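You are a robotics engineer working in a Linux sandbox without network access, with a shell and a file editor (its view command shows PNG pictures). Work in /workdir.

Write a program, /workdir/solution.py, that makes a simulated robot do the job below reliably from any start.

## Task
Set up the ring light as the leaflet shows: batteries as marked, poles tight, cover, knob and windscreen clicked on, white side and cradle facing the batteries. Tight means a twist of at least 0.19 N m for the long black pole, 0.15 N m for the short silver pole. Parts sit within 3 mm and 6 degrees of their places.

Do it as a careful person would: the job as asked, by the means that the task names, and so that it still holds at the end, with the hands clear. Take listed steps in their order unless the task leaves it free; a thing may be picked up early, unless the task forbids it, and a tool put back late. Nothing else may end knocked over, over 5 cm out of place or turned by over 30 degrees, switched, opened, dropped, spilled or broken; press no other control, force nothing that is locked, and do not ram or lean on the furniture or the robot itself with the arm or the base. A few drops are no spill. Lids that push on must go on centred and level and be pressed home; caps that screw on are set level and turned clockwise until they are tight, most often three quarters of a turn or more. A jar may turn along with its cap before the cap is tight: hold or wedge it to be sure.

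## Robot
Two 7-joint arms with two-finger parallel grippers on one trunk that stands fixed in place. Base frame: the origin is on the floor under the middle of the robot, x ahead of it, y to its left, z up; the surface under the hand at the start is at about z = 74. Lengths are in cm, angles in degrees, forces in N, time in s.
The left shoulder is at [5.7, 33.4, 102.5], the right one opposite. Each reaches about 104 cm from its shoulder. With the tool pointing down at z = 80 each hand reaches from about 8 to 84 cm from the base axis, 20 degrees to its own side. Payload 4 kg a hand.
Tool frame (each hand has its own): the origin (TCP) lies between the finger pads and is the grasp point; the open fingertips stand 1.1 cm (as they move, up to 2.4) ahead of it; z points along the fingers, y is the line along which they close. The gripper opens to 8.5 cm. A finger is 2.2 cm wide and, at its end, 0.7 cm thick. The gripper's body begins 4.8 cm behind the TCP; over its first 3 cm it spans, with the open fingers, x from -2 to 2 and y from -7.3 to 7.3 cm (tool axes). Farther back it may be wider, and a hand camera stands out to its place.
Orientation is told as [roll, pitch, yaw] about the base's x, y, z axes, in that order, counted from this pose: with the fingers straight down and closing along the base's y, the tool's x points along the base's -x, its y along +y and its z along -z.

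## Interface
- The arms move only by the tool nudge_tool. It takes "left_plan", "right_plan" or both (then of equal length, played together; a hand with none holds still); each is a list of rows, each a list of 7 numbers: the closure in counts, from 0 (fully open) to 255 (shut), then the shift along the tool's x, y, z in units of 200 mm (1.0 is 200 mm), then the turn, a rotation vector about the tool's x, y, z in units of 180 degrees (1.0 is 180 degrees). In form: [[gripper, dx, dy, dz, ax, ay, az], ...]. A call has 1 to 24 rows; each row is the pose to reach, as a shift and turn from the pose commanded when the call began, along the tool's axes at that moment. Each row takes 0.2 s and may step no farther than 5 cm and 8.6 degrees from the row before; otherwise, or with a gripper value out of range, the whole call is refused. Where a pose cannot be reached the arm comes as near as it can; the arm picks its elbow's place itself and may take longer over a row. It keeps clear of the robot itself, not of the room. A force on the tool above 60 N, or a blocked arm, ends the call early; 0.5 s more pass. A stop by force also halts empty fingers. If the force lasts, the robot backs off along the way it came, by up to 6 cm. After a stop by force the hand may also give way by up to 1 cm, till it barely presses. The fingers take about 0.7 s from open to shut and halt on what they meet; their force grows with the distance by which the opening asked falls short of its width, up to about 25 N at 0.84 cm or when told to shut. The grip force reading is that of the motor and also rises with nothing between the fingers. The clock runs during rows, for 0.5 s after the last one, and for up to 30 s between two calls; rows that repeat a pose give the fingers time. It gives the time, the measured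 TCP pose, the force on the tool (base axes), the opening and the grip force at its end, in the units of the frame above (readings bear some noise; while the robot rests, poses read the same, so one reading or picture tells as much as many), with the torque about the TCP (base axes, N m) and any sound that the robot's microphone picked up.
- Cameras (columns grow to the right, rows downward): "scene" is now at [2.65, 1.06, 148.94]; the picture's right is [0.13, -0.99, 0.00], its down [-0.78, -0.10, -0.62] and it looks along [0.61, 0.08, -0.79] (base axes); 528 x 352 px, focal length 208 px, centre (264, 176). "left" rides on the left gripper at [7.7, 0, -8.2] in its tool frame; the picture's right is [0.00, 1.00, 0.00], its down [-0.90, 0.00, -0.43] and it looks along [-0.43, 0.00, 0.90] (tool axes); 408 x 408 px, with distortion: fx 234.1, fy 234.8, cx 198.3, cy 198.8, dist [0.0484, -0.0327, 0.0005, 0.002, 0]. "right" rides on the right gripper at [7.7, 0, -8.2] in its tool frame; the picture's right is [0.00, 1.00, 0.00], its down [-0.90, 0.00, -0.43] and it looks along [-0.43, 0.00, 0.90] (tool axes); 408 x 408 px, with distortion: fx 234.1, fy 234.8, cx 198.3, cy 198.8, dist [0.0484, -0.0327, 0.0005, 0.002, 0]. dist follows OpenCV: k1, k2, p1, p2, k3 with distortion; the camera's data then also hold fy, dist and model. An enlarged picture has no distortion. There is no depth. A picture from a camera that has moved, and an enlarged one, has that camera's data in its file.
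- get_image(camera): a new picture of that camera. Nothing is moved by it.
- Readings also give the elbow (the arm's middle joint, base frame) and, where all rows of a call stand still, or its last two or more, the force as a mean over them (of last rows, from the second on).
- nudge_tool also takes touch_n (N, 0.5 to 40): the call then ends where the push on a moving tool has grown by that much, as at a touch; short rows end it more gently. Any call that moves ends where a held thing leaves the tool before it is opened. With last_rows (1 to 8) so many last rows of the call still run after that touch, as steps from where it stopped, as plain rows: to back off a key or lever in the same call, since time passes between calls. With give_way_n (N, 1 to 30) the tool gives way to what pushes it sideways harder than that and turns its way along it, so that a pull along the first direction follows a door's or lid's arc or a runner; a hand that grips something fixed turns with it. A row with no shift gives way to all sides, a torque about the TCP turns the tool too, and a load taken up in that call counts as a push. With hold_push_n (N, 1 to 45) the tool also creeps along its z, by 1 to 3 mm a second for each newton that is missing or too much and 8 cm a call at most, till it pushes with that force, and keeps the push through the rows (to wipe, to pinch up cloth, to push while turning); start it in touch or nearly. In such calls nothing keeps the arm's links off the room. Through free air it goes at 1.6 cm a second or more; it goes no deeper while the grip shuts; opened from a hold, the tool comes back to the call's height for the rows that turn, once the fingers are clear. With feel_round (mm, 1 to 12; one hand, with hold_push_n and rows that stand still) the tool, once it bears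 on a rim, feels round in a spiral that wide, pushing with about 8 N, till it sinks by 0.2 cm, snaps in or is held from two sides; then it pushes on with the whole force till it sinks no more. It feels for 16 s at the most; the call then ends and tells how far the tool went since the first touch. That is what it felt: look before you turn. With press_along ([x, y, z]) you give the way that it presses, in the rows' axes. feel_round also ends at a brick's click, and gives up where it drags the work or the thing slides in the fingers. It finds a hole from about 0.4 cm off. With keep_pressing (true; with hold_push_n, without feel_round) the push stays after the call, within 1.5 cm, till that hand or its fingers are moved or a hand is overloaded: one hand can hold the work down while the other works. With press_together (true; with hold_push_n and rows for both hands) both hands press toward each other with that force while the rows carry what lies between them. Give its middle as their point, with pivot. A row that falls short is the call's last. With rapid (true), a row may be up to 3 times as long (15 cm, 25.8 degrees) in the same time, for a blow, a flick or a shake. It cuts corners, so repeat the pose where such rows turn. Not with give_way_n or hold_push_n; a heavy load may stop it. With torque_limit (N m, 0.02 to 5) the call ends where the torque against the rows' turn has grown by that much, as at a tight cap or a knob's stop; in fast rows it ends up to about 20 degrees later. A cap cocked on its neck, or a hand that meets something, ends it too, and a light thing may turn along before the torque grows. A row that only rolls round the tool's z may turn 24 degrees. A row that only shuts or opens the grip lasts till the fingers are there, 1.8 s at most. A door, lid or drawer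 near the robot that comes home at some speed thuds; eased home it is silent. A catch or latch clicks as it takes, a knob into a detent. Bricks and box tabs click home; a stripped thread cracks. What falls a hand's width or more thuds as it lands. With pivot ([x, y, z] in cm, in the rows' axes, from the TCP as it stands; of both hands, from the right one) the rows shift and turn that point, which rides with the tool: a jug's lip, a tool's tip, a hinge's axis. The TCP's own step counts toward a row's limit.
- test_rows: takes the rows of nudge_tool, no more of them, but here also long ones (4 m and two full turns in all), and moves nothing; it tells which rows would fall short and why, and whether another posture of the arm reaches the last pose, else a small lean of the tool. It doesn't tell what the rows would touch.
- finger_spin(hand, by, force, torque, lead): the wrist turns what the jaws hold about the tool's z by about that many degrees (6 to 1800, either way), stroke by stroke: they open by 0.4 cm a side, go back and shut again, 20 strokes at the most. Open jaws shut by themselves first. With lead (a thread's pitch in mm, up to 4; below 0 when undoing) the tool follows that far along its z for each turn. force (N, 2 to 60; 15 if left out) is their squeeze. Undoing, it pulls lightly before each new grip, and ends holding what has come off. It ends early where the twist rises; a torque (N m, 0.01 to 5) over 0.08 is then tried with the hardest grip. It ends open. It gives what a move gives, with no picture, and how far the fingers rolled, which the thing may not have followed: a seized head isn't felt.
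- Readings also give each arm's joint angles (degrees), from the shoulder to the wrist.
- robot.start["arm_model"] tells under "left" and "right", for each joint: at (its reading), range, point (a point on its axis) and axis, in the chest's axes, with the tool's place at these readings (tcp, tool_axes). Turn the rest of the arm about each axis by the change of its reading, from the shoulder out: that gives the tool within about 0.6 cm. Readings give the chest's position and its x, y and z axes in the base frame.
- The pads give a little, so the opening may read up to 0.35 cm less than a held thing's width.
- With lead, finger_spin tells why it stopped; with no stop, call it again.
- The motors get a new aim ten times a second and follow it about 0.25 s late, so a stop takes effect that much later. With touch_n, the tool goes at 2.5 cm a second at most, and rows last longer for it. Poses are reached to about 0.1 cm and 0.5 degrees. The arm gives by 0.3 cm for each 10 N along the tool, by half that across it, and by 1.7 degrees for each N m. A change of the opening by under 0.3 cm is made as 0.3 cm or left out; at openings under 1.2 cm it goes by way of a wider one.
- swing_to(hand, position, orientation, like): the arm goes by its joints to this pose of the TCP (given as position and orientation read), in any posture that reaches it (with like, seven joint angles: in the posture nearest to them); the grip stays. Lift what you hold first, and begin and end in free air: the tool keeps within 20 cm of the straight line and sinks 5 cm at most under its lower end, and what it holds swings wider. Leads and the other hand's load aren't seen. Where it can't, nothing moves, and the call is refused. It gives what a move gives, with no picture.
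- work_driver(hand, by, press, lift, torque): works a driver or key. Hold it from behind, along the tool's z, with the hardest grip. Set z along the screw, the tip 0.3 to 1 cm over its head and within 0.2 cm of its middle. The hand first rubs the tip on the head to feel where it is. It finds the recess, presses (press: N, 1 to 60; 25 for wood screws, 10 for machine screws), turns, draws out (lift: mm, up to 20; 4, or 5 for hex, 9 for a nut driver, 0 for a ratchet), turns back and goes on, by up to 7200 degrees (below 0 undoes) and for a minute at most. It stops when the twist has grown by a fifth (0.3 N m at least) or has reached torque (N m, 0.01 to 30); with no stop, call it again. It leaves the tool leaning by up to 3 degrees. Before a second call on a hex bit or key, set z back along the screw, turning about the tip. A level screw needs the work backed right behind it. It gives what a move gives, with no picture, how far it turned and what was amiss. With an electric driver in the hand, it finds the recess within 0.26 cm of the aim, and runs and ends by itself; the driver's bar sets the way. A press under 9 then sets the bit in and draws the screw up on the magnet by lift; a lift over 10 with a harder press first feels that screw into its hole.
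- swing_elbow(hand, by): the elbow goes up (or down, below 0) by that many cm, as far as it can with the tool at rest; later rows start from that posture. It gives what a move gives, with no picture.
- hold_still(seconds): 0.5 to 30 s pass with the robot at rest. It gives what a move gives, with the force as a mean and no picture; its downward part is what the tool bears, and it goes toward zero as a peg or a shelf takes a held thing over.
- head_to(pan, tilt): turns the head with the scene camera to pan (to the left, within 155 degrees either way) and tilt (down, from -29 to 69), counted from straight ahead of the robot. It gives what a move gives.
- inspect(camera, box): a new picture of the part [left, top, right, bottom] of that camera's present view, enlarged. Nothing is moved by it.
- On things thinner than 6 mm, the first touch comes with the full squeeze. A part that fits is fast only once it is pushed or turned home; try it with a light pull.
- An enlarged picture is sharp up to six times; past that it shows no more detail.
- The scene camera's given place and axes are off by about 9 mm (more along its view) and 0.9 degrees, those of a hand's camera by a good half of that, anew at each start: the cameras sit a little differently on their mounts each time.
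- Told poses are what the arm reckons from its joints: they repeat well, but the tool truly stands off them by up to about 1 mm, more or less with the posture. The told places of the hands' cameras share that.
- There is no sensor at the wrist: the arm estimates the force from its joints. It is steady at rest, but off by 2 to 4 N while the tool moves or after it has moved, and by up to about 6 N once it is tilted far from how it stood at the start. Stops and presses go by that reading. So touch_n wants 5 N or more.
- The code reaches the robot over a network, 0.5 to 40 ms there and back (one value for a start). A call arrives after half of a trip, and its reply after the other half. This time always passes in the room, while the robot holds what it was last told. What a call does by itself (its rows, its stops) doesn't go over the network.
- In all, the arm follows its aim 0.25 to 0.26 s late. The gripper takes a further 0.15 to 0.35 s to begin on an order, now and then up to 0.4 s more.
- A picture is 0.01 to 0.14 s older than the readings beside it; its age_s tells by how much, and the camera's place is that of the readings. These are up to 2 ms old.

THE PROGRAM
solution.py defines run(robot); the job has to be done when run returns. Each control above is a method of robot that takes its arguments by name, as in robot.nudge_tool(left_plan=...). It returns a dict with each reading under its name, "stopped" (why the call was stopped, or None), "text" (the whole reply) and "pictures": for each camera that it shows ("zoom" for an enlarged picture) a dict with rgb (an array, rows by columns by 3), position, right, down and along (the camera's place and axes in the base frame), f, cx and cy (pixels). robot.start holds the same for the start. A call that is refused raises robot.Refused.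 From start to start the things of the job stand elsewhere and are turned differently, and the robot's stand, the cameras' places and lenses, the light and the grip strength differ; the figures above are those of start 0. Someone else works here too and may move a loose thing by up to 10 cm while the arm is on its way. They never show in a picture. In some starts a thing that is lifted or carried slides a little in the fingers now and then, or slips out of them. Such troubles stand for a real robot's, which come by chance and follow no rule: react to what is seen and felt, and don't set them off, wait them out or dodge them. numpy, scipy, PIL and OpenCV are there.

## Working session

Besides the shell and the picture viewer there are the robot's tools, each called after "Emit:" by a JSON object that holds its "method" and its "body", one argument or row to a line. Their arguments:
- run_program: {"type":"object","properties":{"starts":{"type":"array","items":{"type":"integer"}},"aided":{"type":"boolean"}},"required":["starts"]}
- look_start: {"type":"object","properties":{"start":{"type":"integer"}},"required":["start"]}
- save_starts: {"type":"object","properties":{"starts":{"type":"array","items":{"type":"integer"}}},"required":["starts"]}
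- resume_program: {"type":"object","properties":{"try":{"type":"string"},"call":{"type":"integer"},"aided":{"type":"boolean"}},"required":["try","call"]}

Start 0 reads:
t: 0.0
left_position: [45.9, 29.05, 106.56]
left_orientation: [-0.1, -0.1, 0.0]
left_contact_force: [0.0, 0.0, 0.0]
left_ft_torque: [0.0, 0.0, 0.0]
left_opening: 8.52
left_grasp_force: 0.1
left_joint angles: [-40.5, 26.5, -70.5, 86.9, 25.0, 84.1, 149.4]
left_elbow: [19.28, 45.6, 140.39]
right_position: [44.14, -12.91, 106.55]
right_orientation: [0.1, -0.1, -0.1]
right_contact_force: [0.0, 0.0, 0.0]
right_ft_torque: [0.0, 0.0, 0.0]
right_opening: 8.52
right_grasp_force: 0.1
right_joint angles: [1.2, 20.8, -38.5, 82.0, 12.9, 81.5, 140.2]
right_elbow: [20.59, -33.39, 141.92]
chest position: [0.01, -0.01, 102.47]
chest axes: [[1.0, -0.0002, 0.0], [0.0002, 1.0, 0.0], [0.0, 0.0, 1.0]]
head pan, tilt: [7.3, 51.9]
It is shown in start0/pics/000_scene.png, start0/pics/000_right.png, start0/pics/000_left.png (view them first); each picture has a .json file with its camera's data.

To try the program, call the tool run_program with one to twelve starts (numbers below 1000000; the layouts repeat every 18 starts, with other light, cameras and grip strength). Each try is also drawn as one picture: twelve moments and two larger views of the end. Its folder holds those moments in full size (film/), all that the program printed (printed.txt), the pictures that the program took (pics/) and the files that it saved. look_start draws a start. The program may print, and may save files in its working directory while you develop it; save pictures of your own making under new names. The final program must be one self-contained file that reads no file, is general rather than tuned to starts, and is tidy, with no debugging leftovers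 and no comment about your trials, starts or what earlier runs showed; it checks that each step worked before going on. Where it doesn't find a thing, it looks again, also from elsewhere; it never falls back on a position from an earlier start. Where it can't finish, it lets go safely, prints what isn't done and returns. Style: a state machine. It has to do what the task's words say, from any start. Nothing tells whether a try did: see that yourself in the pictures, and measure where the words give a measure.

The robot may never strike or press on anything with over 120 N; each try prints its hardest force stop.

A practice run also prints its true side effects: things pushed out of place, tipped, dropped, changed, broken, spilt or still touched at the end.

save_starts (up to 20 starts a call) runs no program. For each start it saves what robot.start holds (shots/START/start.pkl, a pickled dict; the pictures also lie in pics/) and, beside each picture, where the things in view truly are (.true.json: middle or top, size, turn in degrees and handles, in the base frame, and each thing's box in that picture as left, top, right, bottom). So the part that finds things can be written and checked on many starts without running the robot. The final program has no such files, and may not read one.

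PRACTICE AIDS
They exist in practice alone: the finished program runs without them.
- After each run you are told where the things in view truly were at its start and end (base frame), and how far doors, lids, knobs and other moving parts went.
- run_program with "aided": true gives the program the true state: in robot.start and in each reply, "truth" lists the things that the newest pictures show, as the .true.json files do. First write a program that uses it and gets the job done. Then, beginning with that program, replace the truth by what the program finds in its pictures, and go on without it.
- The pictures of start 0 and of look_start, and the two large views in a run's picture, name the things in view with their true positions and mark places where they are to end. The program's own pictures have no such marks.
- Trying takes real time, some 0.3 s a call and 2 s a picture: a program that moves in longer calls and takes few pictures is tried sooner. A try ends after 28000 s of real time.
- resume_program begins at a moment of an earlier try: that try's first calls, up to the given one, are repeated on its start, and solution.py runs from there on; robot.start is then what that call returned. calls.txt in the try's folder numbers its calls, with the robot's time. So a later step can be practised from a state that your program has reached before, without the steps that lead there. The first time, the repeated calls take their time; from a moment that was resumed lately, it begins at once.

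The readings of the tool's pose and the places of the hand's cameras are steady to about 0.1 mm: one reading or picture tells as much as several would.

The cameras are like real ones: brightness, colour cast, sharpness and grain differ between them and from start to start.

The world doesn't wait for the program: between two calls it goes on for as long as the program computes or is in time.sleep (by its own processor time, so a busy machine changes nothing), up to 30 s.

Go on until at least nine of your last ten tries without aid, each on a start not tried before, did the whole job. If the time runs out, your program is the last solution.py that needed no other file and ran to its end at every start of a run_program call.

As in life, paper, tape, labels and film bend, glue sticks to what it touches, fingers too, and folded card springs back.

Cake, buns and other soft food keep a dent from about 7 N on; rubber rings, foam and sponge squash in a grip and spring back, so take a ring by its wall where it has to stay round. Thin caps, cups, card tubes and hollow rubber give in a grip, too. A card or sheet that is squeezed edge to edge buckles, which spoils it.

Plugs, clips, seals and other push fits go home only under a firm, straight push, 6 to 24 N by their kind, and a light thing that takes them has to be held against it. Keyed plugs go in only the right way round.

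```bash
cd /workdir; ls -laR . | head -50; cat start0/pics/*.json; nproc; free -g; python3 -c "import cv2,scipy,numpy;print(cv2.__version__,scipy.__version__,numpy.__version__)"; python3 --version
```

```text
.:
total 16
drwxr-xr-x  4 agent agent 4096 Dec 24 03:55 .
drwxr-xr-x 22 root  root  4096 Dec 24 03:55 ..
drwxr-xr-x  2 agent agent 4096 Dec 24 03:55 pics
drwxr-xr-x  3 agent agent 4096 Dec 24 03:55 start0

./pics:
total 8
drwxr-xr-x 2 agent agent 4096 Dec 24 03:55 .
drwxr-xr-x 4 agent agent 4096 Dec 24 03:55 ..

./start0:
total 12
drwxr-xr-x 3 agent agent 4096 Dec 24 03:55 .
drwxr-xr-x 4 agent agent 4096 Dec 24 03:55 ..
drwxr-xr-x 2 agent agent 4096 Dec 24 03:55 pics

./start0/pics:
total 764
drwxr-xr-x 2 agent agent   4096 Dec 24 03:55 .
drwxr-xr-x 3 agent agent   4096 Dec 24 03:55 ..
-rw-r--r-- 1 agent agent    272 Jan  1  1970 000_left.json
-rw-r--r-- 1 agent agent 228773 Jan  1  1970 000_left.png
-rw-r--r-- 1 agent agent    265 Jan  1  1970 000_right.json
-rw-r--r-- 1 agent agent 216764 Jan  1  1970 000_right.png
-rw-r--r-- 1 agent agent    191 Jan  1  1970 000_scene.json
-rw-r--r-- 1 agent agent 313573 Jan  1  1970 000_scene.png
{"position": [38.22, 29.03, 114.62], "right": [-0.0003, 1.0, -0.0031], "down": [0.9029, 0.0016, 0.4298], "along": [0.4298, -0.0026, -0.9029], "f": 234.1, "cx": 198.3, "cy": 198.8, "fy": 234.8, "dist": [0.0484, -0.0327, 0.0005, 0.002, 0], "model": "radial", "age_s": 0.048}{"position": [36.56, -13.02, 114.73], "right": [0.0006, 1.0, 0.0002], "down": [0.9028, -0.0007, 0.43], "along": [0.43, -0.0, -0.9028], "f": 234.1, "cx": 198.3, "cy": 198.8, "fy": 234.8, "dist": [0.0484, -0.0327, 0.0005, 0.002, 0], "model": "radial", "age_s": 0.027}{"position": [2.65, 1.06, 148.94], "right": [0.127, -0.9919, 0.0], "down": [-0.78, -0.0999, -0.6177], "along":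 [0.6127, 0.0785, -0.7864], "f": 208.4, "cx": 264.0, "cy": 176.0, "age_s": 0.037}2
               total        used        free      shared  buff/cache   available
Mem:               3           0           3           0           0           3
Swap:              0           0           0
4.12.0 1.16.1 2.3.5
Python 3.13.15
```

View /workdir/start0/pics/000_scene.png

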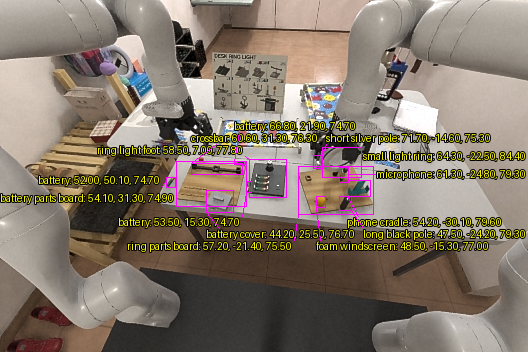

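View /workdir/start0/pics/000_right.png

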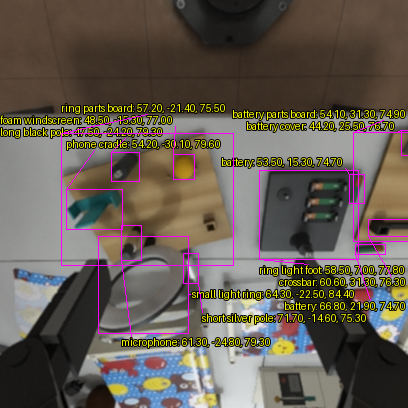

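View /workdir/start0/pics/000_left.png

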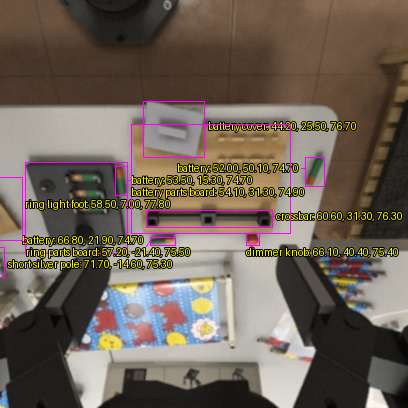

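Emit:
{"method": "save_starts", "body": {
  "starts": [0,1,2,3,4,5,6,7,8,9,10,11,12,13,14,15,16,17]
}}

```text
shots/0: start.pkl, pics/000_scene.true.json, pics/000_right.true.json, pics/000_left.true.json
shots/1: start.pkl, pics/000_scene.true.json, pics/000_right.true.json, pics/000_left.true.json
shots/2: start.pkl, pics/000_scene.true.json, pics/000_right.true.json, pics/000_left.true.json
shots/3: start.pkl, pics/000_scene.true.json, pics/000_right.true.json, pics/000_left.true.json
shots/4: start.pkl, pics/000_scene.true.json, pics/000_right.true.json, pics/000_left.true.json
shots/5: start.pkl, pics/000_scene.true.json, pics/000_right.true.json, pics/000_left.true.json
shots/6: start.pkl, pics/000_scene.true.json, pics/000_right.true.json, pics/000_left.true.json
shots/7: start.pkl, pics/000_scene.true.json, pics/000_right.true.json, pics/000_left.true.json
shots/8: start.pkl, pics/000_scene.true.json, pics/000_right.true.json, pics/000_left.true.json
shots/9: start.pkl, pics/000_scene.true.json, pics/000_right.true.json, pics/000_left.true.json
shots/10: start.pkl, pics/000_scene.true.json, pics/000_right.true.json, pics/000_left.true.json
shots/11: start.pkl, pics/000_scene.true.json, pics/000_right.true.json, pics/000_left.true.json
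shots/12: start.pkl, pics/000_scene.true.json, pics/000_right.true.json, pics/000_left.true.json
shots/13: start.pkl, pics/000_scene.true.json, pics/000_right.true.json, pics/000_left.true.json
shots/14: start.pkl, pics/000_scene.true.json, pics/000_right.true.json, pics/000_left.true.json
shots/15: start.pkl, pics/000_scene.true.json, pics/000_right.true.json, pics/000_left.true.json
shots/16: start.pkl, pics/000_scene.true.json, pics/000_right.true.json, pics/000_left.true.json
shots/17: start.pkl, pics/000_scene.true.json, pics/000_right.true.json, pics/000_left.true.json
```

Emit:
{"method": "look_start", "body": {
  "start": 1
}}

```text
t: 0.0
left_position: [48.16, 25.1, 108.02]
left_orientation: [0.0, 0.0, -0.1]
left_contact_force: [0.0, 0.0, 0.0]
left_ft_torque: [0.0, 0.0, 0.0]
left_opening: 8.51
left_grasp_force: 0.0
left_joint angles: [-33.3, 38.5, -84.8, 79.5, 38.5, 95.1, 134.0]
left_elbow: [26.88, 48.02, 135.79]
right_position: [42.55, -17.43, 109.95]
right_orientation: [0.0, 0.0, 0.0]
right_contact_force: [0.0, 0.0, 0.0]
right_ft_torque: [0.0, 0.0, 0.0]
right_opening: 8.51
right_grasp_force: 0.1
right_joint angles: [-7.5, 15.5, -40.8, 82.5, 10.0, 85.7, 147.0]
right_elbow: [16.6, -35.08, 143.11]
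chest position: [-0.01, 0.01, 102.48]
chest axes: [[1.0, -0.0002, 0.0], [0.0002, 1.0, 0.0], [0.0, 0.0, 1.0]]
head pan, tilt: [5.0, 41.7]
pictures: runs/002_start1/pics/000_scene.png, runs/002_start1/pics/000_right.png, runs/002_start1/pics/000_left.png
```

```bash
cd /workdir; ls shots/0 shots/0/pics; python3 -c "
import json
for c in ['scene','right','left']:
    d=json.load(open(f'shots/0/pics/000_{c}.true.json'))
    print(c,type(d))
    if isinstance(d,list):
        for t in d: print(t)
    else:
        for k,v in d.items():
            if isinstance(v,list):
                for t in v: print(k,t)
            else: print(k,v)
    break
import pickle
s=pickle.load(open('shots/0/start.pkl','rb'))
for k,v in s.items():
    if k!='pictures': print(k,':',v)
for k,v in s['pictures'].items():
    print(k,{a:(b if a!='rgb' else b.shape) for a,b in v.items()})
"
```

```text
shots/0:
pics
start.pkl

shots/0/pics:
000_left.json
000_left.png
000_left.true.json
000_right.json
000_right.png
000_right.true.json
000_scene.json
000_scene.png
000_scene.true.json
scene <class 'dict'>
time_s 0.0
things {'name': 'ring light foot', 'centre': [58.5, 7.0, 77.8], 'size': [15.0, 17.0, 7.6], 'yaw': -90.0, 'tilt': 0, 'foot_top_z': [74.0, 81.6], 'box': [249, 159, 286, 197]}
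things {'name': 'crossbar', 'centre': [60.6, 31.3, 76.3], 'size': [23.1, 2.8, 2.4], 'yaw': -90.0, 'tilt': 0, 'foot_top_z': [75.1, 77.5], 'box': [191, 163, 242, 174]}
things {'name': 'small light ring', 'centre': [64.3, -22.5, 84.4], 'size': [16.0, 2.3, 18.6], 'yaw': -74.0, 'tilt': 0, 'foot_top_z': [75.1, 93.7], 'box': [322, 147, 361, 177]}
things {'name': 'phone cradle', 'centre': [54.2, -30.1, 79.6], 'size': [8.0, 2.2, 9.0], 'yaw': -74.0, 'tilt': 0, 'foot_top_z': [75.1, 84.1], 'box': [347, 180, 370, 196]}
things {'name': 'microphone', 'centre': [61.3, -24.8, 79.3], 'size': [2.1, 2.1, 8.4], 'yaw': 111.0, 'tilt': 0, 'foot_top_z': [75.1, 83.5], 'box': [339, 167, 348, 182]}
things {'name': 'battery', 'centre': [53.5, 15.3, 74.7], 'size': [5.0, 1.4, 1.4], 'yaw': -180.0, 'tilt': 99, 'foot_top_z': [73.9, 75.5], 'box': [246, 181, 251, 192]}
things {'name': 'battery', 'centre': [52.0, 50.1, 74.7], 'size': [5.0, 1.4, 1.4], 'yaw': -11.0, 'tilt': 18, 'foot_top_z': [73.8, 75.6], 'box': [166, 177, 175, 187]}
things {'name': 'battery', 'centre': [66.8, 21.9, 74.7], 'size': [5.0, 1.4, 1.4], 'yaw': 95.0, 'tilt': 135, 'foot_top_z': [73.7, 75.7], 'box': [234, 161, 245, 164]}
things {'name': 'battery cover', 'centre': [44.2, 25.5, 76.7], 'size': [6.8, 8.7, 3.2], 'yaw': 168.0, 'tilt': 0, 'foot_top_z': [75.1, 78.3], 'box': [206, 190, 233, 212]}
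things {'name': 'dimmer knob', 'centre': [66.1, 40.4, 75.4], 'size': [2.5, 2.5, 1.8], 'yaw': -6.0, 'tilt': 29, 'foot_top_z': [73.9, 76.8]}
things {'name': 'long black pole', 'centre': [47.5, -24.2, 79.3], 'size': [2.6, 2.6, 8.4], 'yaw': 108.0, 'tilt': 0, 'foot_top_z': [75.1, 83.5], 'box': [339, 196, 351, 210]}
things {'name': 'short silver pole', 'centre': [71.7, -14.6, 75.3], 'size': [2.6, 2.6, 7.0], 'yaw': -72.0, 'tilt': 90, 'foot_top_z': [73.7, 76.9], 'box': [313, 155, 322, 168]}
things {'name': 'foam windscreen', 'centre': [48.5, -15.3, 77.0], 'size': [3.5, 3.5, 3.8], 'yaw': 147.0, 'tilt': 0, 'foot_top_z': [75.1, 78.9], 'box': [316, 196, 325, 207]}
things {'name': 'battery parts board', 'centre': [54.1, 31.3, 74.9], 'size': [26.0, 21.0, 1.9], 'yaw': -90.0, 'tilt': 0, 'foot_top_z': [74.0, 75.9], 'box': [176, 161, 246, 206]}
things {'name': 'ring parts board', 'centre': [57.2, -21.4, 75.5], 'size': [26.0, 21.0, 3.1], 'yaw': -74.0, 'tilt': 0, 'foot_top_z': [74.0, 77.1], 'box': [298, 166, 373, 214]}
stopped : None
text : t: 0.0
left_position: [45.9, 29.05, 106.56]
left_orientation: [-0.1, -0.1, 0.0]
left_contact_force: [0.0, 0.0, 0.0]
left_ft_torque: [0.0, 0.0, 0.0]
left_opening: 8.52
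left_grasp_force: 0.1
left_joint angles: [-40.5, 26.5, -70.5, 86.9, 25.0, 84.1, 149.4]
left_elbow: [19.28, 45.6, 140.39]
right_position: [44.14, -12.91, 106.55]
right_orientation: [0.1, -0.1, -0.1]
right_contact_force: [0.0, 0.0, 0.0]
right_ft_torque: [0.0, 0.0, 0.0]
right_opening: 8.52
right_grasp_force: 0.1
right_joint angles: [1.2, 20.8, -38.5, 82.0, 12.9, 81.5, 140.2]
right_elbow: [20.59, -33.39, 141.92]
chest position: [0.01, -0.01, 102.47]
chest axes: [[1.0, -0.0002, 0.0], [0.0002, 1.0, 0.0], [0.0, 0.0, 1.0]]
head pan, tilt: [7.3, 51.9]
t : 0.0
left_position : [45.9, 29.05, 106.56]
left_orientation : [-0.1, -0.1, 0.0]
left_contact_force : [0.0, 0.0, 0.0]
left_ft_torque : [0.0, 0.0, 0.0]
left_opening : 8.52
left_grasp_force : 0.1
left_joint angles : [-40.5, 26.5, -70.5, 86.9, 25.0, 84.1, 149.4]
left_elbow : [19.28, 45.6, 140.39]
right_position : [44.14, -12.91, 106.55]
right_orientation : [0.1, -0.1, -0.1]
right_contact_force : [0.0, 0.0, 0.0]
right_ft_torque : [0.0, 0.0, 0.0]
right_opening : 8.52
right_grasp_force : 0.1
right_joint angles : [1.2, 20.8, -38.5, 82.0, 12.9, 81.5, 140.2]
right_elbow : [20.59, -33.39, 141.92]
chest position : [0.01, -0.01, 102.47]
chest axes : [[1.0, -0.0002, 0.0], [0.0002, 1.0, 0.0], [0.0, 0.0, 1.0]]
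head pan, tilt : [7.3, 51.9]
arm_model : {'left': {'at': [-40.54, 26.51, -70.55, 86.93, 24.97, 84.12, 149.38], 'range': [[-175.0, 175.0], [-126.0, 126.0], [-175.0, 175.0], [2.0, 145.0], [-175.0, 175.0], [-117.0, 117.0], [-175.0, 175.0]], 'point': [[6.0, 33.0, -12.84], [5.65, 33.41, 0.0], [12.37, 40.0, 18.83], [19.24, 45.59, 37.92], [36.82, 34.52, 36.09], [45.88, 29.14, 35.03], [45.89, 29.09, 18.28]], 'axis': [[0.0, 0.0, -1.0], [-0.65, 0.76, 0.0], [0.3393, 0.2902, 0.8948], [0.4247, 0.8015, -0.4209], [0.8563, -0.5066, -0.1005], [0.5091, 0.8607, -0.0011], [0.0011, -0.0019, -1.0]], 'slides': [False, False, False, False, False, False, False], 'tcp': [45.9, 29.07, 4.08], 'tool_axes': [[-1.0, -0.0004, -0.0011], [-0.0004, 1.0, -0.0019], [0.0011, -0.0019, -1.0]]}, 'right': {'at': [1.21, 20.84, -38.52, 81.99, 12.93, 81.53, 140.19], 'range': [[-175.0, 175.0], [-126.0, 126.0], [-175.0, 175.0], [2.0, 145.0], [-175.0, 175.0], [-117.0, 117.0], [-175.0, 175.0]], 'point': [[6.0, -33.0, -12.84], [6.01, -33.54, 0.0], [13.51, -34.02, 19.66], [20.61, -33.37, 39.46], [36.08, -19.69, 36.57], [44.12, -12.97, 35.03], [44.14, -12.93, 18.29]], 'axis': [[0.0, 0.0, 1.0], [-0.0211, 0.9998, 0.0], [-0.3557, -0.0075, -0.9346], [-0.5984, 0.77, 0.2216], [-0.7605, -0.6329, 0.1455], [-0.6396, 0.7687, 0.0002], [-0.0013, -0.0013, 1.0]], 'slides': [False, False, False, False, False, False, False], 'tcp': [44.15, -12.91, 4.08], 'tool_axes': [[-1.0, 0.0008, -0.0013], [0.0008, 1.0, 0.0013], [0.0013, 0.0013, -1.0]]}}
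scene {'position': array([  2.65,   1.06, 148.94]), 'right': array([ 0.127 , -0.9919,  0.    ]), 'down': array([-0.78  , -0.0999, -0.6177]), 'along': array([ 0.6127,  0.0785, -0.7864]), 'f': 208.4, 'cx': 264.0, 'cy': 176.0, 'age_s': 0.037, 'rgb': (352, 528, 3)}
right {'position': array([ 36.56, -13.02, 114.73]), 'right': array([6.e-04, 1.e+00, 2.e-04]), 'down': array([ 9.028e-01, -7.000e-04,  4.300e-01]), 'along': array([ 0.43  , -0.    , -0.9028]), 'f': 234.1, 'cx': 198.3, 'cy': 198.8, 'fy': 234.8, 'dist': array([ 0.0484, -0.0327,  0.0005,  0.002 ,  0.    ]), 'model': 'radial', 'age_s': 0.027, 'rgb': (408, 408, 3)}
left {'position': array([ 38.22,  29.03, 114.62]), 'right': array([-3.0e-04,  1.0e+00, -3.1e-03]), 'down': array([0.9029, 0.0016, 0.4298]), 'along': array([ 0.4298, -0.0026, -0.9029]), 'f': 234.1, 'cx': 198.3, 'cy': 198.8, 'fy': 234.8, 'dist': array([ 0.0484, -0.0327,  0.0005,  0.002 ,  0.    ]), 'model': 'radial', 'age_s': 0.048, 'rgb': (408, 408, 3)}
```

View /workdir/runs/002_start1/pics/000_scene.png

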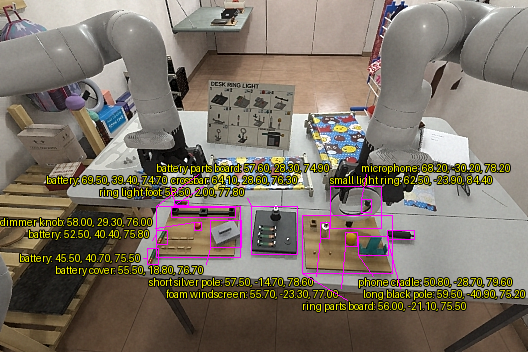

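```bash
cd /workdir; cat > solution.py <<'EOF'
def run(robot):
    r=robot.inspect(camera="scene", box=[205,45,295,115])
    print(r['text']); 
    for k,v in r['pictures'].items(): print(k,{a:(b if a!='rgb' else b.shape) for a,b in v.items()})
    robot.inspect(camera="right", box=[250,160,360,270])
    robot.inspect(camera="right", box=[55,125,235,305])
    robot.inspect(camera="left", box=[125,95,305,275])
    robot.inspect(camera="scene", box=[290,135,380,220])
    robot.inspect(camera="scene", box=[225,135,315,220])
    robot.inspect(camera="scene", box=[160,135,250,220])
    print([a for a in dir(robot) if not a.startswith('_')])
EOF
python3 - <<'EOF'
import json
for s in range(18):
    th={}
    for c in ['scene','right','left']:
        d=json.load(open(f'/workdir/shots/{s}/pics/000_{c}.true.json'))
        for t in d['things']:
            th[(t['name'],tuple(t['centre']))]=t
        ex=[k for k in d if k not in('things','time_s')]
        if ex: print(ex)
    print('---',s)
    for k in sorted(th):
        t=th[k]
        print(f"{t['name'][:14]:14s}",t['centre'],t['yaw'],t['tilt'], t['size'] if s<3 else '', end=' | ')
    print()
EOF
```

```text
--- 0
battery        [52.0, 50.1, 74.7] -11.0 18 [5.0, 1.4, 1.4] | battery        [53.5, 15.3, 74.7] -180.0 99 [5.0, 1.4, 1.4] | battery        [66.8, 21.9, 74.7] 95.0 135 [5.0, 1.4, 1.4] | battery cover  [44.2, 25.5, 76.7] 168.0 0 [6.8, 8.7, 3.2] | battery parts  [54.1, 31.3, 74.9] -90.0 0 [26.0, 21.0, 1.9] | crossbar       [60.6, 31.3, 76.3] -90.0 0 [23.1, 2.8, 2.4] | dimmer knob    [66.1, 40.4, 75.4] -6.0 29 [2.5, 2.5, 1.8] | foam windscree [48.5, -15.3, 77.0] 147.0 0 [3.5, 3.5, 3.8] | long black pol [47.5, -24.2, 79.3] 108.0 0 [2.6, 2.6, 8.4] | microphone     [61.3, -24.8, 79.3] 111.0 0 [2.1, 2.1, 8.4] | phone cradle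   [54.2, -30.1, 79.6] -74.0 0 [8.0, 2.2, 9.0] | ring light foo [58.5, 7.0, 77.8] -90.0 0 [15.0, 17.0, 7.6] | ring parts boa [57.2, -21.4, 75.5] -74.0 0 [26.0, 21.0, 3.1] | short silver p [71.7, -14.6, 75.3] -72.0 90 [2.6, 2.6, 7.0] | small light ri [64.3, -22.5, 84.4] -74.0 0 [16.0, 2.3, 18.6] | 
--- 1
battery        [45.5, 40.7, 75.5] 168.0 21 [5.0, 1.4, 1.4] | battery        [52.5, 40.4, 75.8] 174.0 45 [5.0, 1.4, 1.4] | battery        [69.5, 39.4, 74.7] -94.0 126 [5.0, 1.4, 1.4] | battery cover  [55.5, 18.8, 76.7] 32.0 0 [6.8, 8.7, 3.2] | battery parts  [57.6, 28.3, 74.9] -87.0 0 [26.0, 21.0, 1.9] | crossbar       [64.1, 28.6, 76.3] -87.0 0 [23.1, 2.8, 2.4] | dimmer knob    [58.0, 29.3, 76.0] -7.0 0 [2.5, 2.5, 1.8] | foam windscree [55.7, -23.3, 77.0] 51.0 0 [3.5, 3.5, 3.8] | long black pol [59.5, -40.9, 75.2] -3.0 90 [2.6, 2.6, 8.4] | microphone     [68.2, -30.2, 78.2] -109.0 0 [2.1, 2.1, 8.4] | phone cradle   [50.8, -28.7, 79.6] -89.0 0 [8.0, 2.2, 9.0] | ring light foo [58.5, 2.0, 77.8] -90.0 0 [15.0, 17.0, 7.6] | ring parts boa [56.0, -21.1, 75.5] -89.0 0 [26.0, 21.0, 3.1] | short silver p [57.5, -14.7, 78.6] 34.0 0 [2.6, 2.6, 7.0] | small light ri [62.5, -23.9, 84.4] -89.0 0 [16.0, 2.3, 18.6] | 
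--- 2
A-marked shoe  [86.5, 15.5, 75.9] 5.0 0 [24.4, 44.0, 3.8] | battery        [47.2, 34.7, 76.2] 3.0 2 [5.0, 1.4, 1.4] | battery        [54.6, 44.2, 75.8] -91.0 18 [5.0, 1.4, 1.4] | battery        [69.0, 27.8, 74.7] -82.0 117 [5.0, 1.4, 1.4] | battery cover  [49.8, 26.7, 76.7] -131.0 0 [6.8, 8.7, 3.2] | battery parts  [53.9, 31.9, 74.9] -87.0 0 [26.0, 21.0, 1.9] | crossbar       [60.4, 32.3, 76.3] -87.0 0 [23.1, 2.8, 2.4] | dimmer knob    [54.4, 16.8, 75.2] 16.0 90 [2.5, 2.5, 1.8] | foam windscree [49.9, -7.8, 77.0] 162.0 0 [3.5, 3.5, 3.8] | microphone     [58.8, -8.0, 79.3] 39.0 0 [2.1, 2.1, 8.4] | phone cradle   [51.1, -27.9, 79.6] -93.0 0 [8.0, 2.2, 9.0] | ring light foo [58.5, 7.0, 77.8] -90.0 0 [15.0, 17.0, 7.6] | ring parts boa [56.7, -20.6, 75.5] -93.0 0 [26.0, 21.0, 3.1] | short silver p [46.6, -24.6, 78.6] -5.0 0 [2.6, 2.6, 7.0] | small light ri [63.0, -23.9, 84.4] -93.0 0 [16.0, 2.3, 18.6] | 
--- 3
battery        [49.7, 32.0, 74.7] 108.0 144  | battery        [54.5, 22.1, 75.8] -165.0 18  | battery        [63.8, 23.2, 75.8] 78.0 18  | battery cover  [60.2, 13.8, 76.7] -55.0 0  | battery parts  [63.3, 22.2, 74.9] -86.0 0  | crossbar       [69.8, 22.6, 76.3] -86.0 0  | dimmer knob    [57.2, 36.0, 75.4] -114.0 35  | foam windscree [63.8, -40.5, 77.0] -89.0 0  | long black pol [50.0, -19.6, 79.3] 13.0 0  | microphone     [62.9, -17.5, 79.3] 156.0 0  | phone cradle   [57.6, -36.7, 79.6] -81.0 0  | ring light foo [63.5, -3.0, 77.8] -90.0 0  | ring parts boa [61.7, -28.4, 75.5] -81.0 0  | short silver p [56.5, -20.3, 78.6] 40.0 0  | side panel tub [76.2, 47.7, 74.5] -85.0 31  | small light ri [68.6, -30.4, 84.4] -81.0 0  | 
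--- 4
battery        [44.8, 19.9, 75.5] -10.0 33  | battery        [49.1, 37.6, 74.7] -160.0 144  | battery        [49.5, 27.8, 76.2] 0.0 2  | battery cover  [48.9, 11.0, 76.7] 163.0 0  | battery parts  [56.0, 21.5, 74.9] -90.0 0  | crossbar       [62.5, 21.5, 76.3] -90.0 0  | dimmer knob    [58.1, 26.8, 76.0] -58.0 0  | foam windscree [55.8, -19.1, 77.0] 107.0 0  | long black pol [56.4, -34.7, 79.3] -169.0 0  | microphone     [59.0, -43.7, 75.1] 172.0 90  | phone cradle   [49.8, -33.1, 79.6] -92.0 0  | ring light foo [58.5, -3.0, 77.8] -90.0 0  | ring parts boa [55.3, -25.8, 75.5] -92.0 0  | short silver p [69.2, -31.0, 75.2] -89.0 90  | small light ri [61.7, -28.9, 84.4] -92.0 0  | 
--- 5
battery        [52.5, 37.1, 75.8] -174.0 18  | battery        [58.4, 50.9, 75.3] 117.0 19  | battery        [59.1, 39.8, 75.8] -90.0 18  | battery cover  [51.3, 25.7, 76.5] 105.0 10  | battery parts  [61.0, 36.5, 74.9] -90.0 0  | crossbar       [67.9, 44.8, 76.3] 81.0 0  | dimmer knob    [64.3, 29.2, 76.0] -73.0 0  | foam windscree [75.0, -11.6, 75.7] -143.0 90  | long black pol [51.4, -0.9, 79.3] -11.0 0  | microphone     [71.0, -8.1, 78.2] 89.0 0  | phone cradle   [53.9, -20.9, 79.6] -92.0 0  | ring light foo [63.5, 12.0, 77.8] -90.0 0  | ring parts boa [59.5, -13.6, 75.5] -92.0 0  | short silver p [58.8, 3.8, 76.7] -13.0 63  | small light ri [65.8, -16.8, 84.4] -92.0 0  | 
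--- 6
battery        [56.3, 50.8, 74.7] -103.0 18  | battery        [60.4, 56.1, 74.7] -145.0 162  | battery        [67.9, 35.8, 75.8] 104.0 18  | battery cover  [59.1, 29.7, 76.7] 26.0 0  | battery parts  [67.5, 36.9, 74.9] -92.0 0  | crossbar       [74.0, 36.7, 76.3] -92.0 0  | dimmer knob    [56.0, 39.7, 75.4] 69.0 35  | foam windscree [65.4, -8.5, 77.0] -82.0 0  | long black pol [67.0, -15.3, 79.3] -1.0 0  | microphone     [55.0, -20.2, 79.3] 20.0 0  | phone cradle   [59.2, -19.9, 79.6] -89.0 0  | ring light foo [67.2, 12.4, 77.8] -74.0 0  | ring parts boa [64.4, -12.3, 75.5] -89.0 0  | short silver p [78.9, -20.4, 75.3] 106.0 90  | small light ri [70.9, -15.2, 84.4] -89.0 0  | 
--- 7
battery        [55.3, 27.8, 75.8] -75.0 18  | battery        [57.6, 20.0, 75.8] 59.0 162  | battery        [60.4, 23.8, 75.8] -88.0 18  | battery cover  [56.2, 6.1, 76.7] 179.0 0  | battery parts  [58.4, 16.4, 74.9] -92.0 0  | crossbar       [64.9, 16.1, 76.3] -92.0 0  | dimmer knob    [60.5, 30.7, 75.3] 30.0 31  | foam windscree [44.6, -28.7, 77.0] -110.0 0  | long black pol [56.6, -31.7, 79.3] 115.0 0  | microphone     [68.6, -23.7, 75.4] 103.0 97  | phone cradle   [50.6, -40.2, 79.6] -82.0 0  | ring light foo [58.5, -8.0, 77.8] -90.0 0  | ring parts boa [54.9, -32.0, 75.5] -82.0 0  | short silver p [55.8, -42.7, 78.6] 122.0 0  | small light ri [61.7, -34.1, 84.4] -82.0 0  | 
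--- 8
battery        [63.4, 32.9, 75.8] 72.0 16  | battery        [64.3, 44.8, 74.7] 154.0 18  | battery        [71.1, 38.4, 75.8] -61.0 18  | battery cover  [65.0, 21.3, 76.7] 130.0 0  | battery parts  [69.6, 29.7, 74.9] -92.0 0  | crossbar       [76.1, 29.5, 76.3] -92.0 0  | dimmer knob    [58.4, 43.2, 74.9] 66.0 0  | foam windscree [68.3, -22.5, 77.0] -3.0 0  | long black pol [65.6, -30.3, 79.3] -113.0 0  | microphone     [81.7, -20.4, 75.0] 84.0 90  | phone cradle   [61.1, -27.5, 79.6] -93.0 0  | ring light foo [65.6, 5.4, 77.8] 89.0 0  | ring parts boa [66.8, -20.3, 75.5] -93.0 0  | short silver p [68.7, -8.3, 78.6] 140.0 0  | small light ri [73.1, -23.6, 84.4] -93.0 0  | 
--- 9
battery        [52.6, 19.4, 75.8] -29.0 18  | battery        [54.5, 32.8, 76.2] 0.0 2  | battery        [62.2, 30.6, 75.8] -169.0 18  | battery cover  [71.8, 11.9, 76.3] -88.0 8  | battery parts  [61.0, 26.5, 74.9] -90.0 0  | crossbar       [71.0, 28.9, 76.3] 73.0 0  | dimmer knob    [49.1, 38.0, 74.9] 156.0 0  | foam windscree [53.6, -10.6, 77.0] -51.0 0  | long black pol [72.9, -24.8, 78.2] 172.0 0  | microphone     [72.8, -8.5, 78.2] 156.0 0  | phone cradle   [55.7, -30.0, 79.6] -90.0 0  | ring light foo [54.1, 1.9, 77.8] 179.0 0  | ring parts boa [61.0, -22.5, 75.5] -90.0 0  | short silver p [61.1, -40.2, 75.2] -14.0 90  | small light ri [67.5, -25.5, 84.4] -90.0 0  | 
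--- 10
battery        [42.9, 43.7, 74.7] 41.0 54  | battery        [57.5, 42.9, 74.7] 159.0 144  | battery        [67.7, 15.3, 74.7] -91.0 18  | battery cover  [51.5, 19.5, 76.7] -90.0 0  | battery parts  [56.0, 26.5, 74.9] -90.0 0  | crossbar       [62.5, 26.5, 76.3] -90.0 0  | dimmer knob    [54.9, 25.8, 76.0] 66.0 0  | foam windscree [53.3, -20.9, 77.0] -22.0 0  | long black pol [72.5, -29.2, 75.2] 83.0 91  | microphone     [45.0, -21.8, 78.2] 154.0 0  | phone cradle   [51.3, -31.4, 79.6] -90.0 0  | ring light foo [54.5, 1.9, 77.8] 99.0 0  | ring parts boa [56.6, -23.9, 75.5] -90.0 0  | short silver p [53.6, -11.6, 78.6] 14.0 0  | small light ri [63.1, -26.9, 84.4] -90.0 0  | 
--- 11
battery        [65.8, 27.2, 75.8] 119.0 18  | battery        [71.7, 29.8, 75.8] -21.0 18  | battery        [73.6, 43.3, 74.7] -138.0 45  | battery cover  [66.1, 20.1, 76.7] -93.0 0  | battery parts  [70.9, 26.9, 74.9] -93.0 0  | crossbar       [77.5, 23.6, 76.3] 91.0 0  | dimmer knob    [70.6, 41.1, 75.3] -22.0 32  | foam windscree [71.9, -22.7, 77.0] -24.0 0  | long black pol [71.9, -28.5, 79.3] 131.0 0  | microphone     [73.8, -5.5, 75.0] -4.0 90  | phone cradle   [64.6, -29.8, 79.6] -93.0 0  | ring light foo [64.7, 2.8, 77.8] 1.0 0  | small light ri [76.6, -26.0, 84.4] -93.0 0  | 
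--- 12
battery        [53.0, 52.1, 74.7] 134.0 144  | battery        [72.7, 27.8, 75.4] -22.0 18  | battery        [74.2, 37.7, 74.7] -73.0 171  | battery cover  [52.7, 25.3, 76.7] 100.0 11  | battery parts  [61.0, 35.8, 74.9] -91.0 0  | crossbar       [66.3, 41.3, 76.3] 87.0 0  | dimmer knob    [59.1, 50.6, 75.2] -18.0 88  | foam windscree [75.3, -8.9, 75.7] 82.0 90  | long black pol [57.8, 2.4, 76.3] 46.0 74  | microphone     [63.1, -18.7, 79.3] 135.0 0  | phone cradle   [57.9, -23.8, 79.6] -77.0 0  | ring light foo [63.5, 12.0, 77.8] -90.0 0  | short silver p [57.7, -8.9, 78.6] -133.0 0  | small light ri [68.4, -16.9, 84.4] -77.0 0  | 
--- 13
battery        [55.1, 30.9, 75.3] 154.0 24  | battery        [57.8, 22.0, 75.8] 115.0 18  | battery        [68.8, 22.8, 75.8] -94.0 72  | battery cover  [59.7, 13.3, 76.7] 70.0 0  | battery parts  [68.4, 20.3, 74.9] -83.0 0  | crossbar       [74.8, 21.1, 76.3] -83.0 0  | dimmer knob    [62.7, 34.1, 74.9] 108.0 0  | foam windscree [53.7, -17.0, 76.4] -91.0 22  | long black pol [57.1, -45.5, 75.2] -18.0 90  | microphone     [69.5, -18.8, 79.3] -26.0 0  | phone cradle   [62.8, -35.1, 79.6] -83.0 0  | ring light foo [68.5, -3.0, 77.8] -90.0 0  | ring parts boa [67.2, -27.0, 75.5] -83.0 0  | short silver p [72.3, -14.0, 78.6] -118.0 0  | small light ri [74.0, -29.3, 84.4] -83.0 0  | 
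--- 14
battery        [60.3, 37.1, 75.8] -57.0 18  | battery        [60.4, 48.1, 75.8] 10.0 18  | battery        [66.4, 47.3, 75.8] -80.0 18  | battery cover  [54.4, 26.6, 76.7] 130.0 0  | battery parts  [61.0, 35.6, 74.9] -91.0 0  | crossbar       [71.4, 33.8, 76.3] -94.0 0  | dimmer knob    [65.8, 38.5, 76.0] -160.0 0  | foam windscree [49.1, -30.9, 75.7] 80.0 90  | long black pol [62.4, -11.6, 79.3] 99.0 0  | microphone     [67.1, 0.8, 78.2] 164.0 0  | phone cradle   [57.8, -20.2, 79.6] -95.0 0  | ring light foo [63.5, 12.0, 77.8] -90.0 0  | ring parts boa [63.7, -13.2, 75.5] -95.0 0  | short silver p [54.8, -3.2, 78.6] 171.0 0  | small light ri [70.0, -16.7, 84.4] -95.0 0  | 
--- 15
battery        [47.3, 49.2, 74.7] 8.0 18  | battery        [50.1, 47.4, 74.7] -130.0 18  | battery        [61.6, 20.7, 75.8] 114.0 18  | battery cover  [52.8, 23.0, 76.7] -9.0 0  | battery parts  [56.0, 31.3, 74.9] -91.0 0  | crossbar       [62.9, 40.6, 76.3] 86.0 0  | dimmer knob    [44.1, 18.9, 75.4] -93.0 32  | foam windscree [44.5, -19.6, 75.7] 107.0 90  | long black pol [60.6, -34.5, 75.3] 16.0 90  | microphone     [53.7, -7.3, 79.3] 10.0 0  | phone cradle   [54.2, -24.4, 79.6] -83.0 0  | ring light foo [58.5, 7.0, 77.8] -90.0 0  | ring parts boa [58.6, -16.3, 75.5] -83.0 0  | short silver p [58.6, -24.3, 78.6] -10.0 0  | small light ri [65.4, -18.5, 84.4] -83.0 0  | 
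--- 16
battery        [63.8, 42.0, 74.7] -14.0 171  | battery        [65.0, 22.2, 75.8] 119.0 18  | battery        [77.9, 23.1, 74.7] -112.0 144  | battery cover  [62.9, 14.0, 76.7] 99.0 0  | battery parts  [64.9, 21.8, 74.9] -94.0 0  | crossbar       [71.4, 21.3, 76.3] -94.0 0  | dimmer knob    [55.4, 27.1, 76.0] -111.0 0  | foam windscree [69.4, -12.4, 75.7] 172.0 89  | long black pol [61.9, -21.9, 79.3] -100.0 0  | microphone     [81.2, -33.1, 75.1] -83.0 90  | phone cradle   [60.9, -36.2, 79.6] -91.0 0  | ring light foo [68.5, -3.0, 77.8] -90.0 0  | ring parts boa [66.3, -28.8, 75.5] -91.0 0  | short silver p [53.3, -12.5, 75.3] -136.0 90  | small light ri [72.8, -31.9, 84.4] -91.0 0  | 
--- 17
battery        [60.4, 49.0, 74.7] -34.0 54  | battery        [66.2, 34.3, 75.8] 96.0 18  | battery        [78.0, 44.4, 74.7] -77.0 162  | battery cover  [59.3, 24.6, 76.7] -67.0 0  | battery parts  [66.5, 32.2, 74.9] -80.0 0  | crossbar       [72.9, 33.3, 76.3] -80.0 0  | dimmer knob    [54.5, 32.5, 75.2] -75.0 90  | foam windscree [66.9, -22.8, 77.0] 86.0 0  | long black pol [83.3, -24.5, 75.3] -100.0 90  | microphone     [68.9, -16.7, 79.3] 72.0 0  | phone cradle   [60.9, -26.2, 79.6] -96.0 0  | ring light foo [68.5, 7.0, 77.8] -90.0 0  | ring parts boa [67.0, -19.3, 75.5] -96.0 0  | short silver p [80.4, -27.9, 75.3] -90.0 90  | small light ri [73.1, -23.0, 84.4] -96.0 0  | 
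```

Emit:
{"method": "run_program", "body": {
  "starts": [0],
  "aided": true
}}

```text
start 0: the program ran to its end; ended at 0 s after 7 calls; force stops 0; side effects: none; picture: runs/003_start0/film.png
truly, at the start (base frame, cm): ring light foot middle [58.5, 7.0, 77.8], turned -90.0 degrees; crossbar middle [60.6, 31.3, 76.3], turned -90.0 degrees; small light ring middle [64.3, -22.5, 84.4], turned -74.0 degrees; phone cradle middle [54.2, -30.1, 79.6], turned -74.0 degrees; microphone middle [61.3, -24.8, 79.3], turned 111.0 degrees; battery middle [53.5, 15.3, 74.7], turned -180.0 degrees; battery middle [52.0, 50.1, 74.7], turned -11.0 degrees; battery middle [66.8, 21.9, 74.7], turned 95.0 degrees; battery cover middle [44.2, 25.5, 76.7], turned 168.0 degrees; dimmer knob middle [66.1, 40.4, 75.4], turned -6.0 degrees; long black pole middle [47.5, -24.2, 79.3], turned 108.0 degrees; short silver pole middle [71.7, -14.6, 75.3], turned -72.0 degrees; foam windscreen middle [48.5, -15.3, 77.0], turned 147.0 degrees; battery parts board middle [54.1, 31.3, 74.9], turned -90.0 degrees; ring parts board middle [57.2, -21.4, 75.5], turned -74.0 degrees
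truly, at the end (base frame, cm): ring light foot middle [58.5, 7.0, 77.8], turned -90.0 degrees; crossbar middle [60.6, 31.3, 76.3], turned -90.0 degrees; small light ring middle [64.3, -22.5, 84.4], turned -74.0 degrees; phone cradle middle [54.2, -30.1, 79.6], turned -74.0 degrees; microphone middle [61.3, -24.8, 79.3], turned 111.0 degrees; battery middle [53.5, 15.3, 74.7], turned -180.0 degrees; battery middle [52.0, 50.1, 74.7], turned -11.0 degrees; battery middle [66.8, 21.9, 74.7], turned 95.0 degrees; battery cover middle [44.2, 25.5, 76.7], turned 168.0 degrees; dimmer knob middle [66.1, 40.4, 75.4], turned -6.0 degrees; long black pole middle [47.5, -24.2, 79.3], turned 108.0 degrees; short silver pole middle [71.7, -14.6, 75.3], turned -72.0 degrees; foam windscreen middle [48.5, -15.3, 77.0], turned 147.0 degrees; battery parts board middle [54.1, 31.3, 74.9], turned -90.0 degrees; ring parts board middle [57.2, -21.4, 75.5], turned -74.0 degrees
5.03 times; it has an f, cx and cy of its own
zoom {'position': array([  2.65,   1.05, 148.94]), 'right': array([ 0.1272, -0.9919,  0.    ]), 'down': array([-0.78  , -0.1   , -0.6177]), 'along': array([ 0.6127,  0.0786, -0.7864]), 'f': 1047.8, 'cx': 334.4, 'cy': 658.7, 'age_s': 0.02, 'rgb': (352, 528, 3)}
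['Refused', 'start']
```

```bash
cd /workdir; ls -R runs/003_start0; cat runs/003_start0/printed.txt runs/003_start0/calls.txt
```

```text
runs/003_start0:
calls.txt
film
film.png
pics
printed.txt
solution.py

runs/003_start0/film:
00_0s.png
01_0s.png
02_0s.png
03_0s.png
04_0s.png
05_0s.png
06_0s.png
07_0s.png
08_0s.png
09_0s.png
10_0s.png
11_0s.png

runs/003_start0/pics:
000_left.json
000_left.png
000_right.json
000_right.png
000_scene.json
000_scene.png
001_zoom.json
001_zoom.png
002_zoom.json
002_zoom.png
003_zoom.json
003_zoom.png
004_zoom.json
004_zoom.png
005_zoom.json
005_zoom.png
006_zoom.json
006_zoom.png
007_zoom.json
007_zoom.png
5.03 times; it has an f, cx and cy of its own
zoom {'position': array([  2.65,   1.05, 148.94]), 'right': array([ 0.1272, -0.9919,  0.    ]), 'down': array([-0.78  , -0.1   , -0.6177]), 'along': array([ 0.6127,  0.0786, -0.7864]), 'f': 1047.8, 'cx': 334.4, 'cy': 658.7, 'age_s': 0.02, 'rgb': (352, 528, 3)}
['Refused', 'start']
1 0.1 s inspect
2 0.1 s inspect
3 0.1 s inspect
4 0.1 s inspect
5 0.2 s inspect
6 0.2 s inspect
7 0.3 s inspect
```

View /workdir/runs/003_start0/film.png

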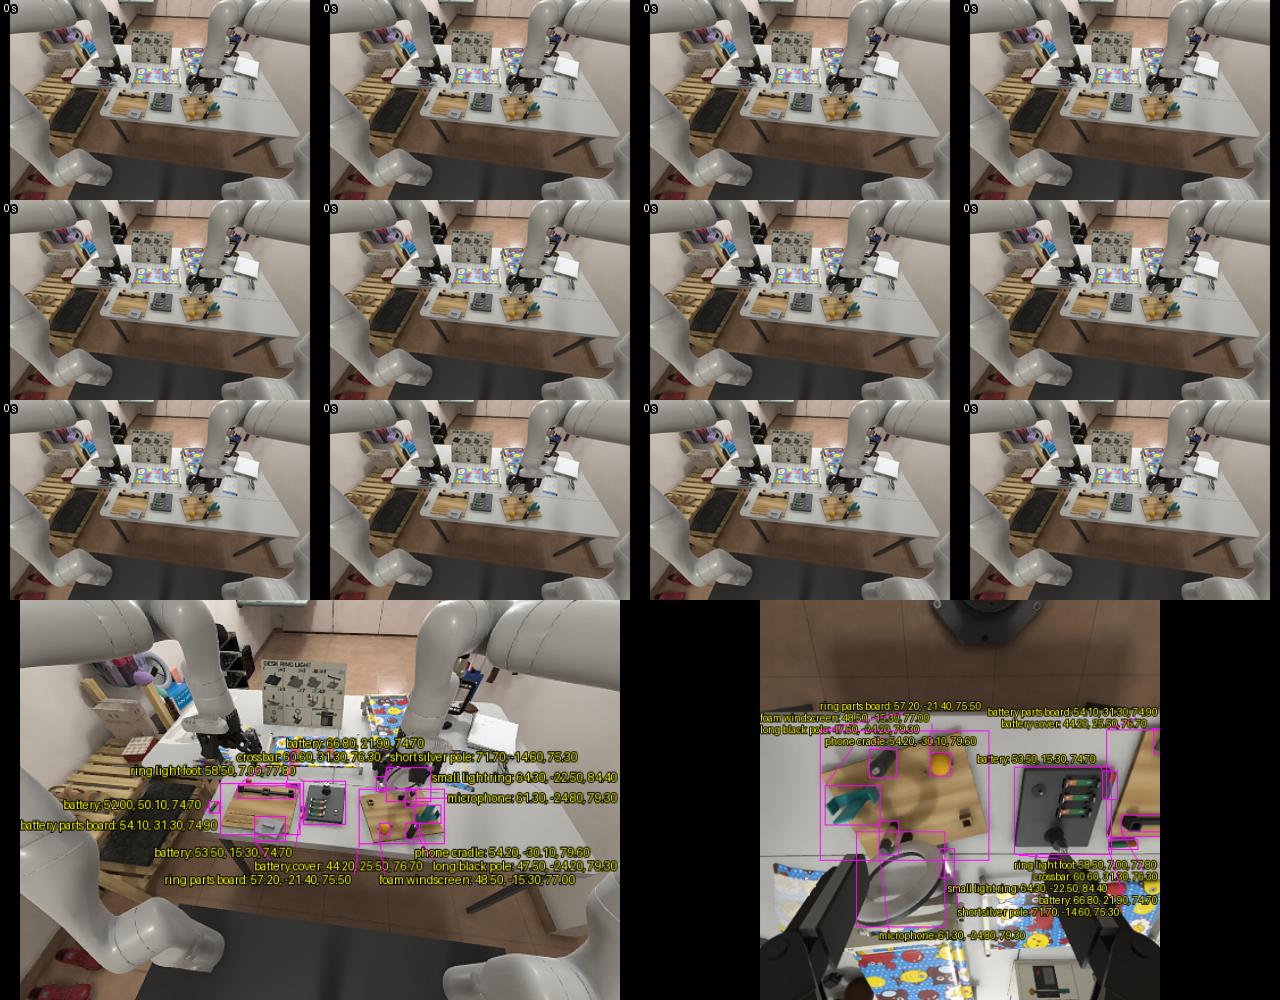

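```bash
mkdir -p /workdir/dev /workdir/v; cd /workdir; cat > dev/mont.py <<'EOF'
#!/usr/bin/env python3
"""mont.py out cols height files..."""
import sys, cv2, numpy as np, os
def mont(ims, cols, h=None, labels=None):
    if h: ims=[cv2.resize(i,(int(round(i.shape[1]*h/i.shape[0])),h),interpolation=cv2.INTER_CUBIC if h>i.shape[0] else cv2.INTER_AREA) for i in ims]
    W=max(i.shape[1] for i in ims); H=max(i.shape[0] for i in ims)
    rows=(len(ims)+cols-1)//cols
    out=np.zeros((rows*H,cols*W,3),np.uint8)
    for k,i in enumerate(ims):
        r,c=divmod(k,cols); out[r*H:r*H+i.shape[0],c*W:c*W+i.shape[1]]=i
        if labels: cv2.putText(out,labels[k],(c*W+3,r*H+13),0,0.42,(0,255,255),1)
    return out
if __name__=='__main__':
    fs=sys.argv[4:]
    cv2.imwrite(sys.argv[1],mont([cv2.imread(f) for f in fs],int(sys.argv[2]),int(sys.argv[3]),[os.path.basename(f)[:-4] for f in fs]))
EOF
chmod +x dev/mont.py; P=runs/003_start0/pics; dev/mont.py v/a.png 1 800 $P/001_zoom.png; dev/mont.py v/b.png 3 408 $P/00[2-7]_zoom.png
```

```text
(no output)
```

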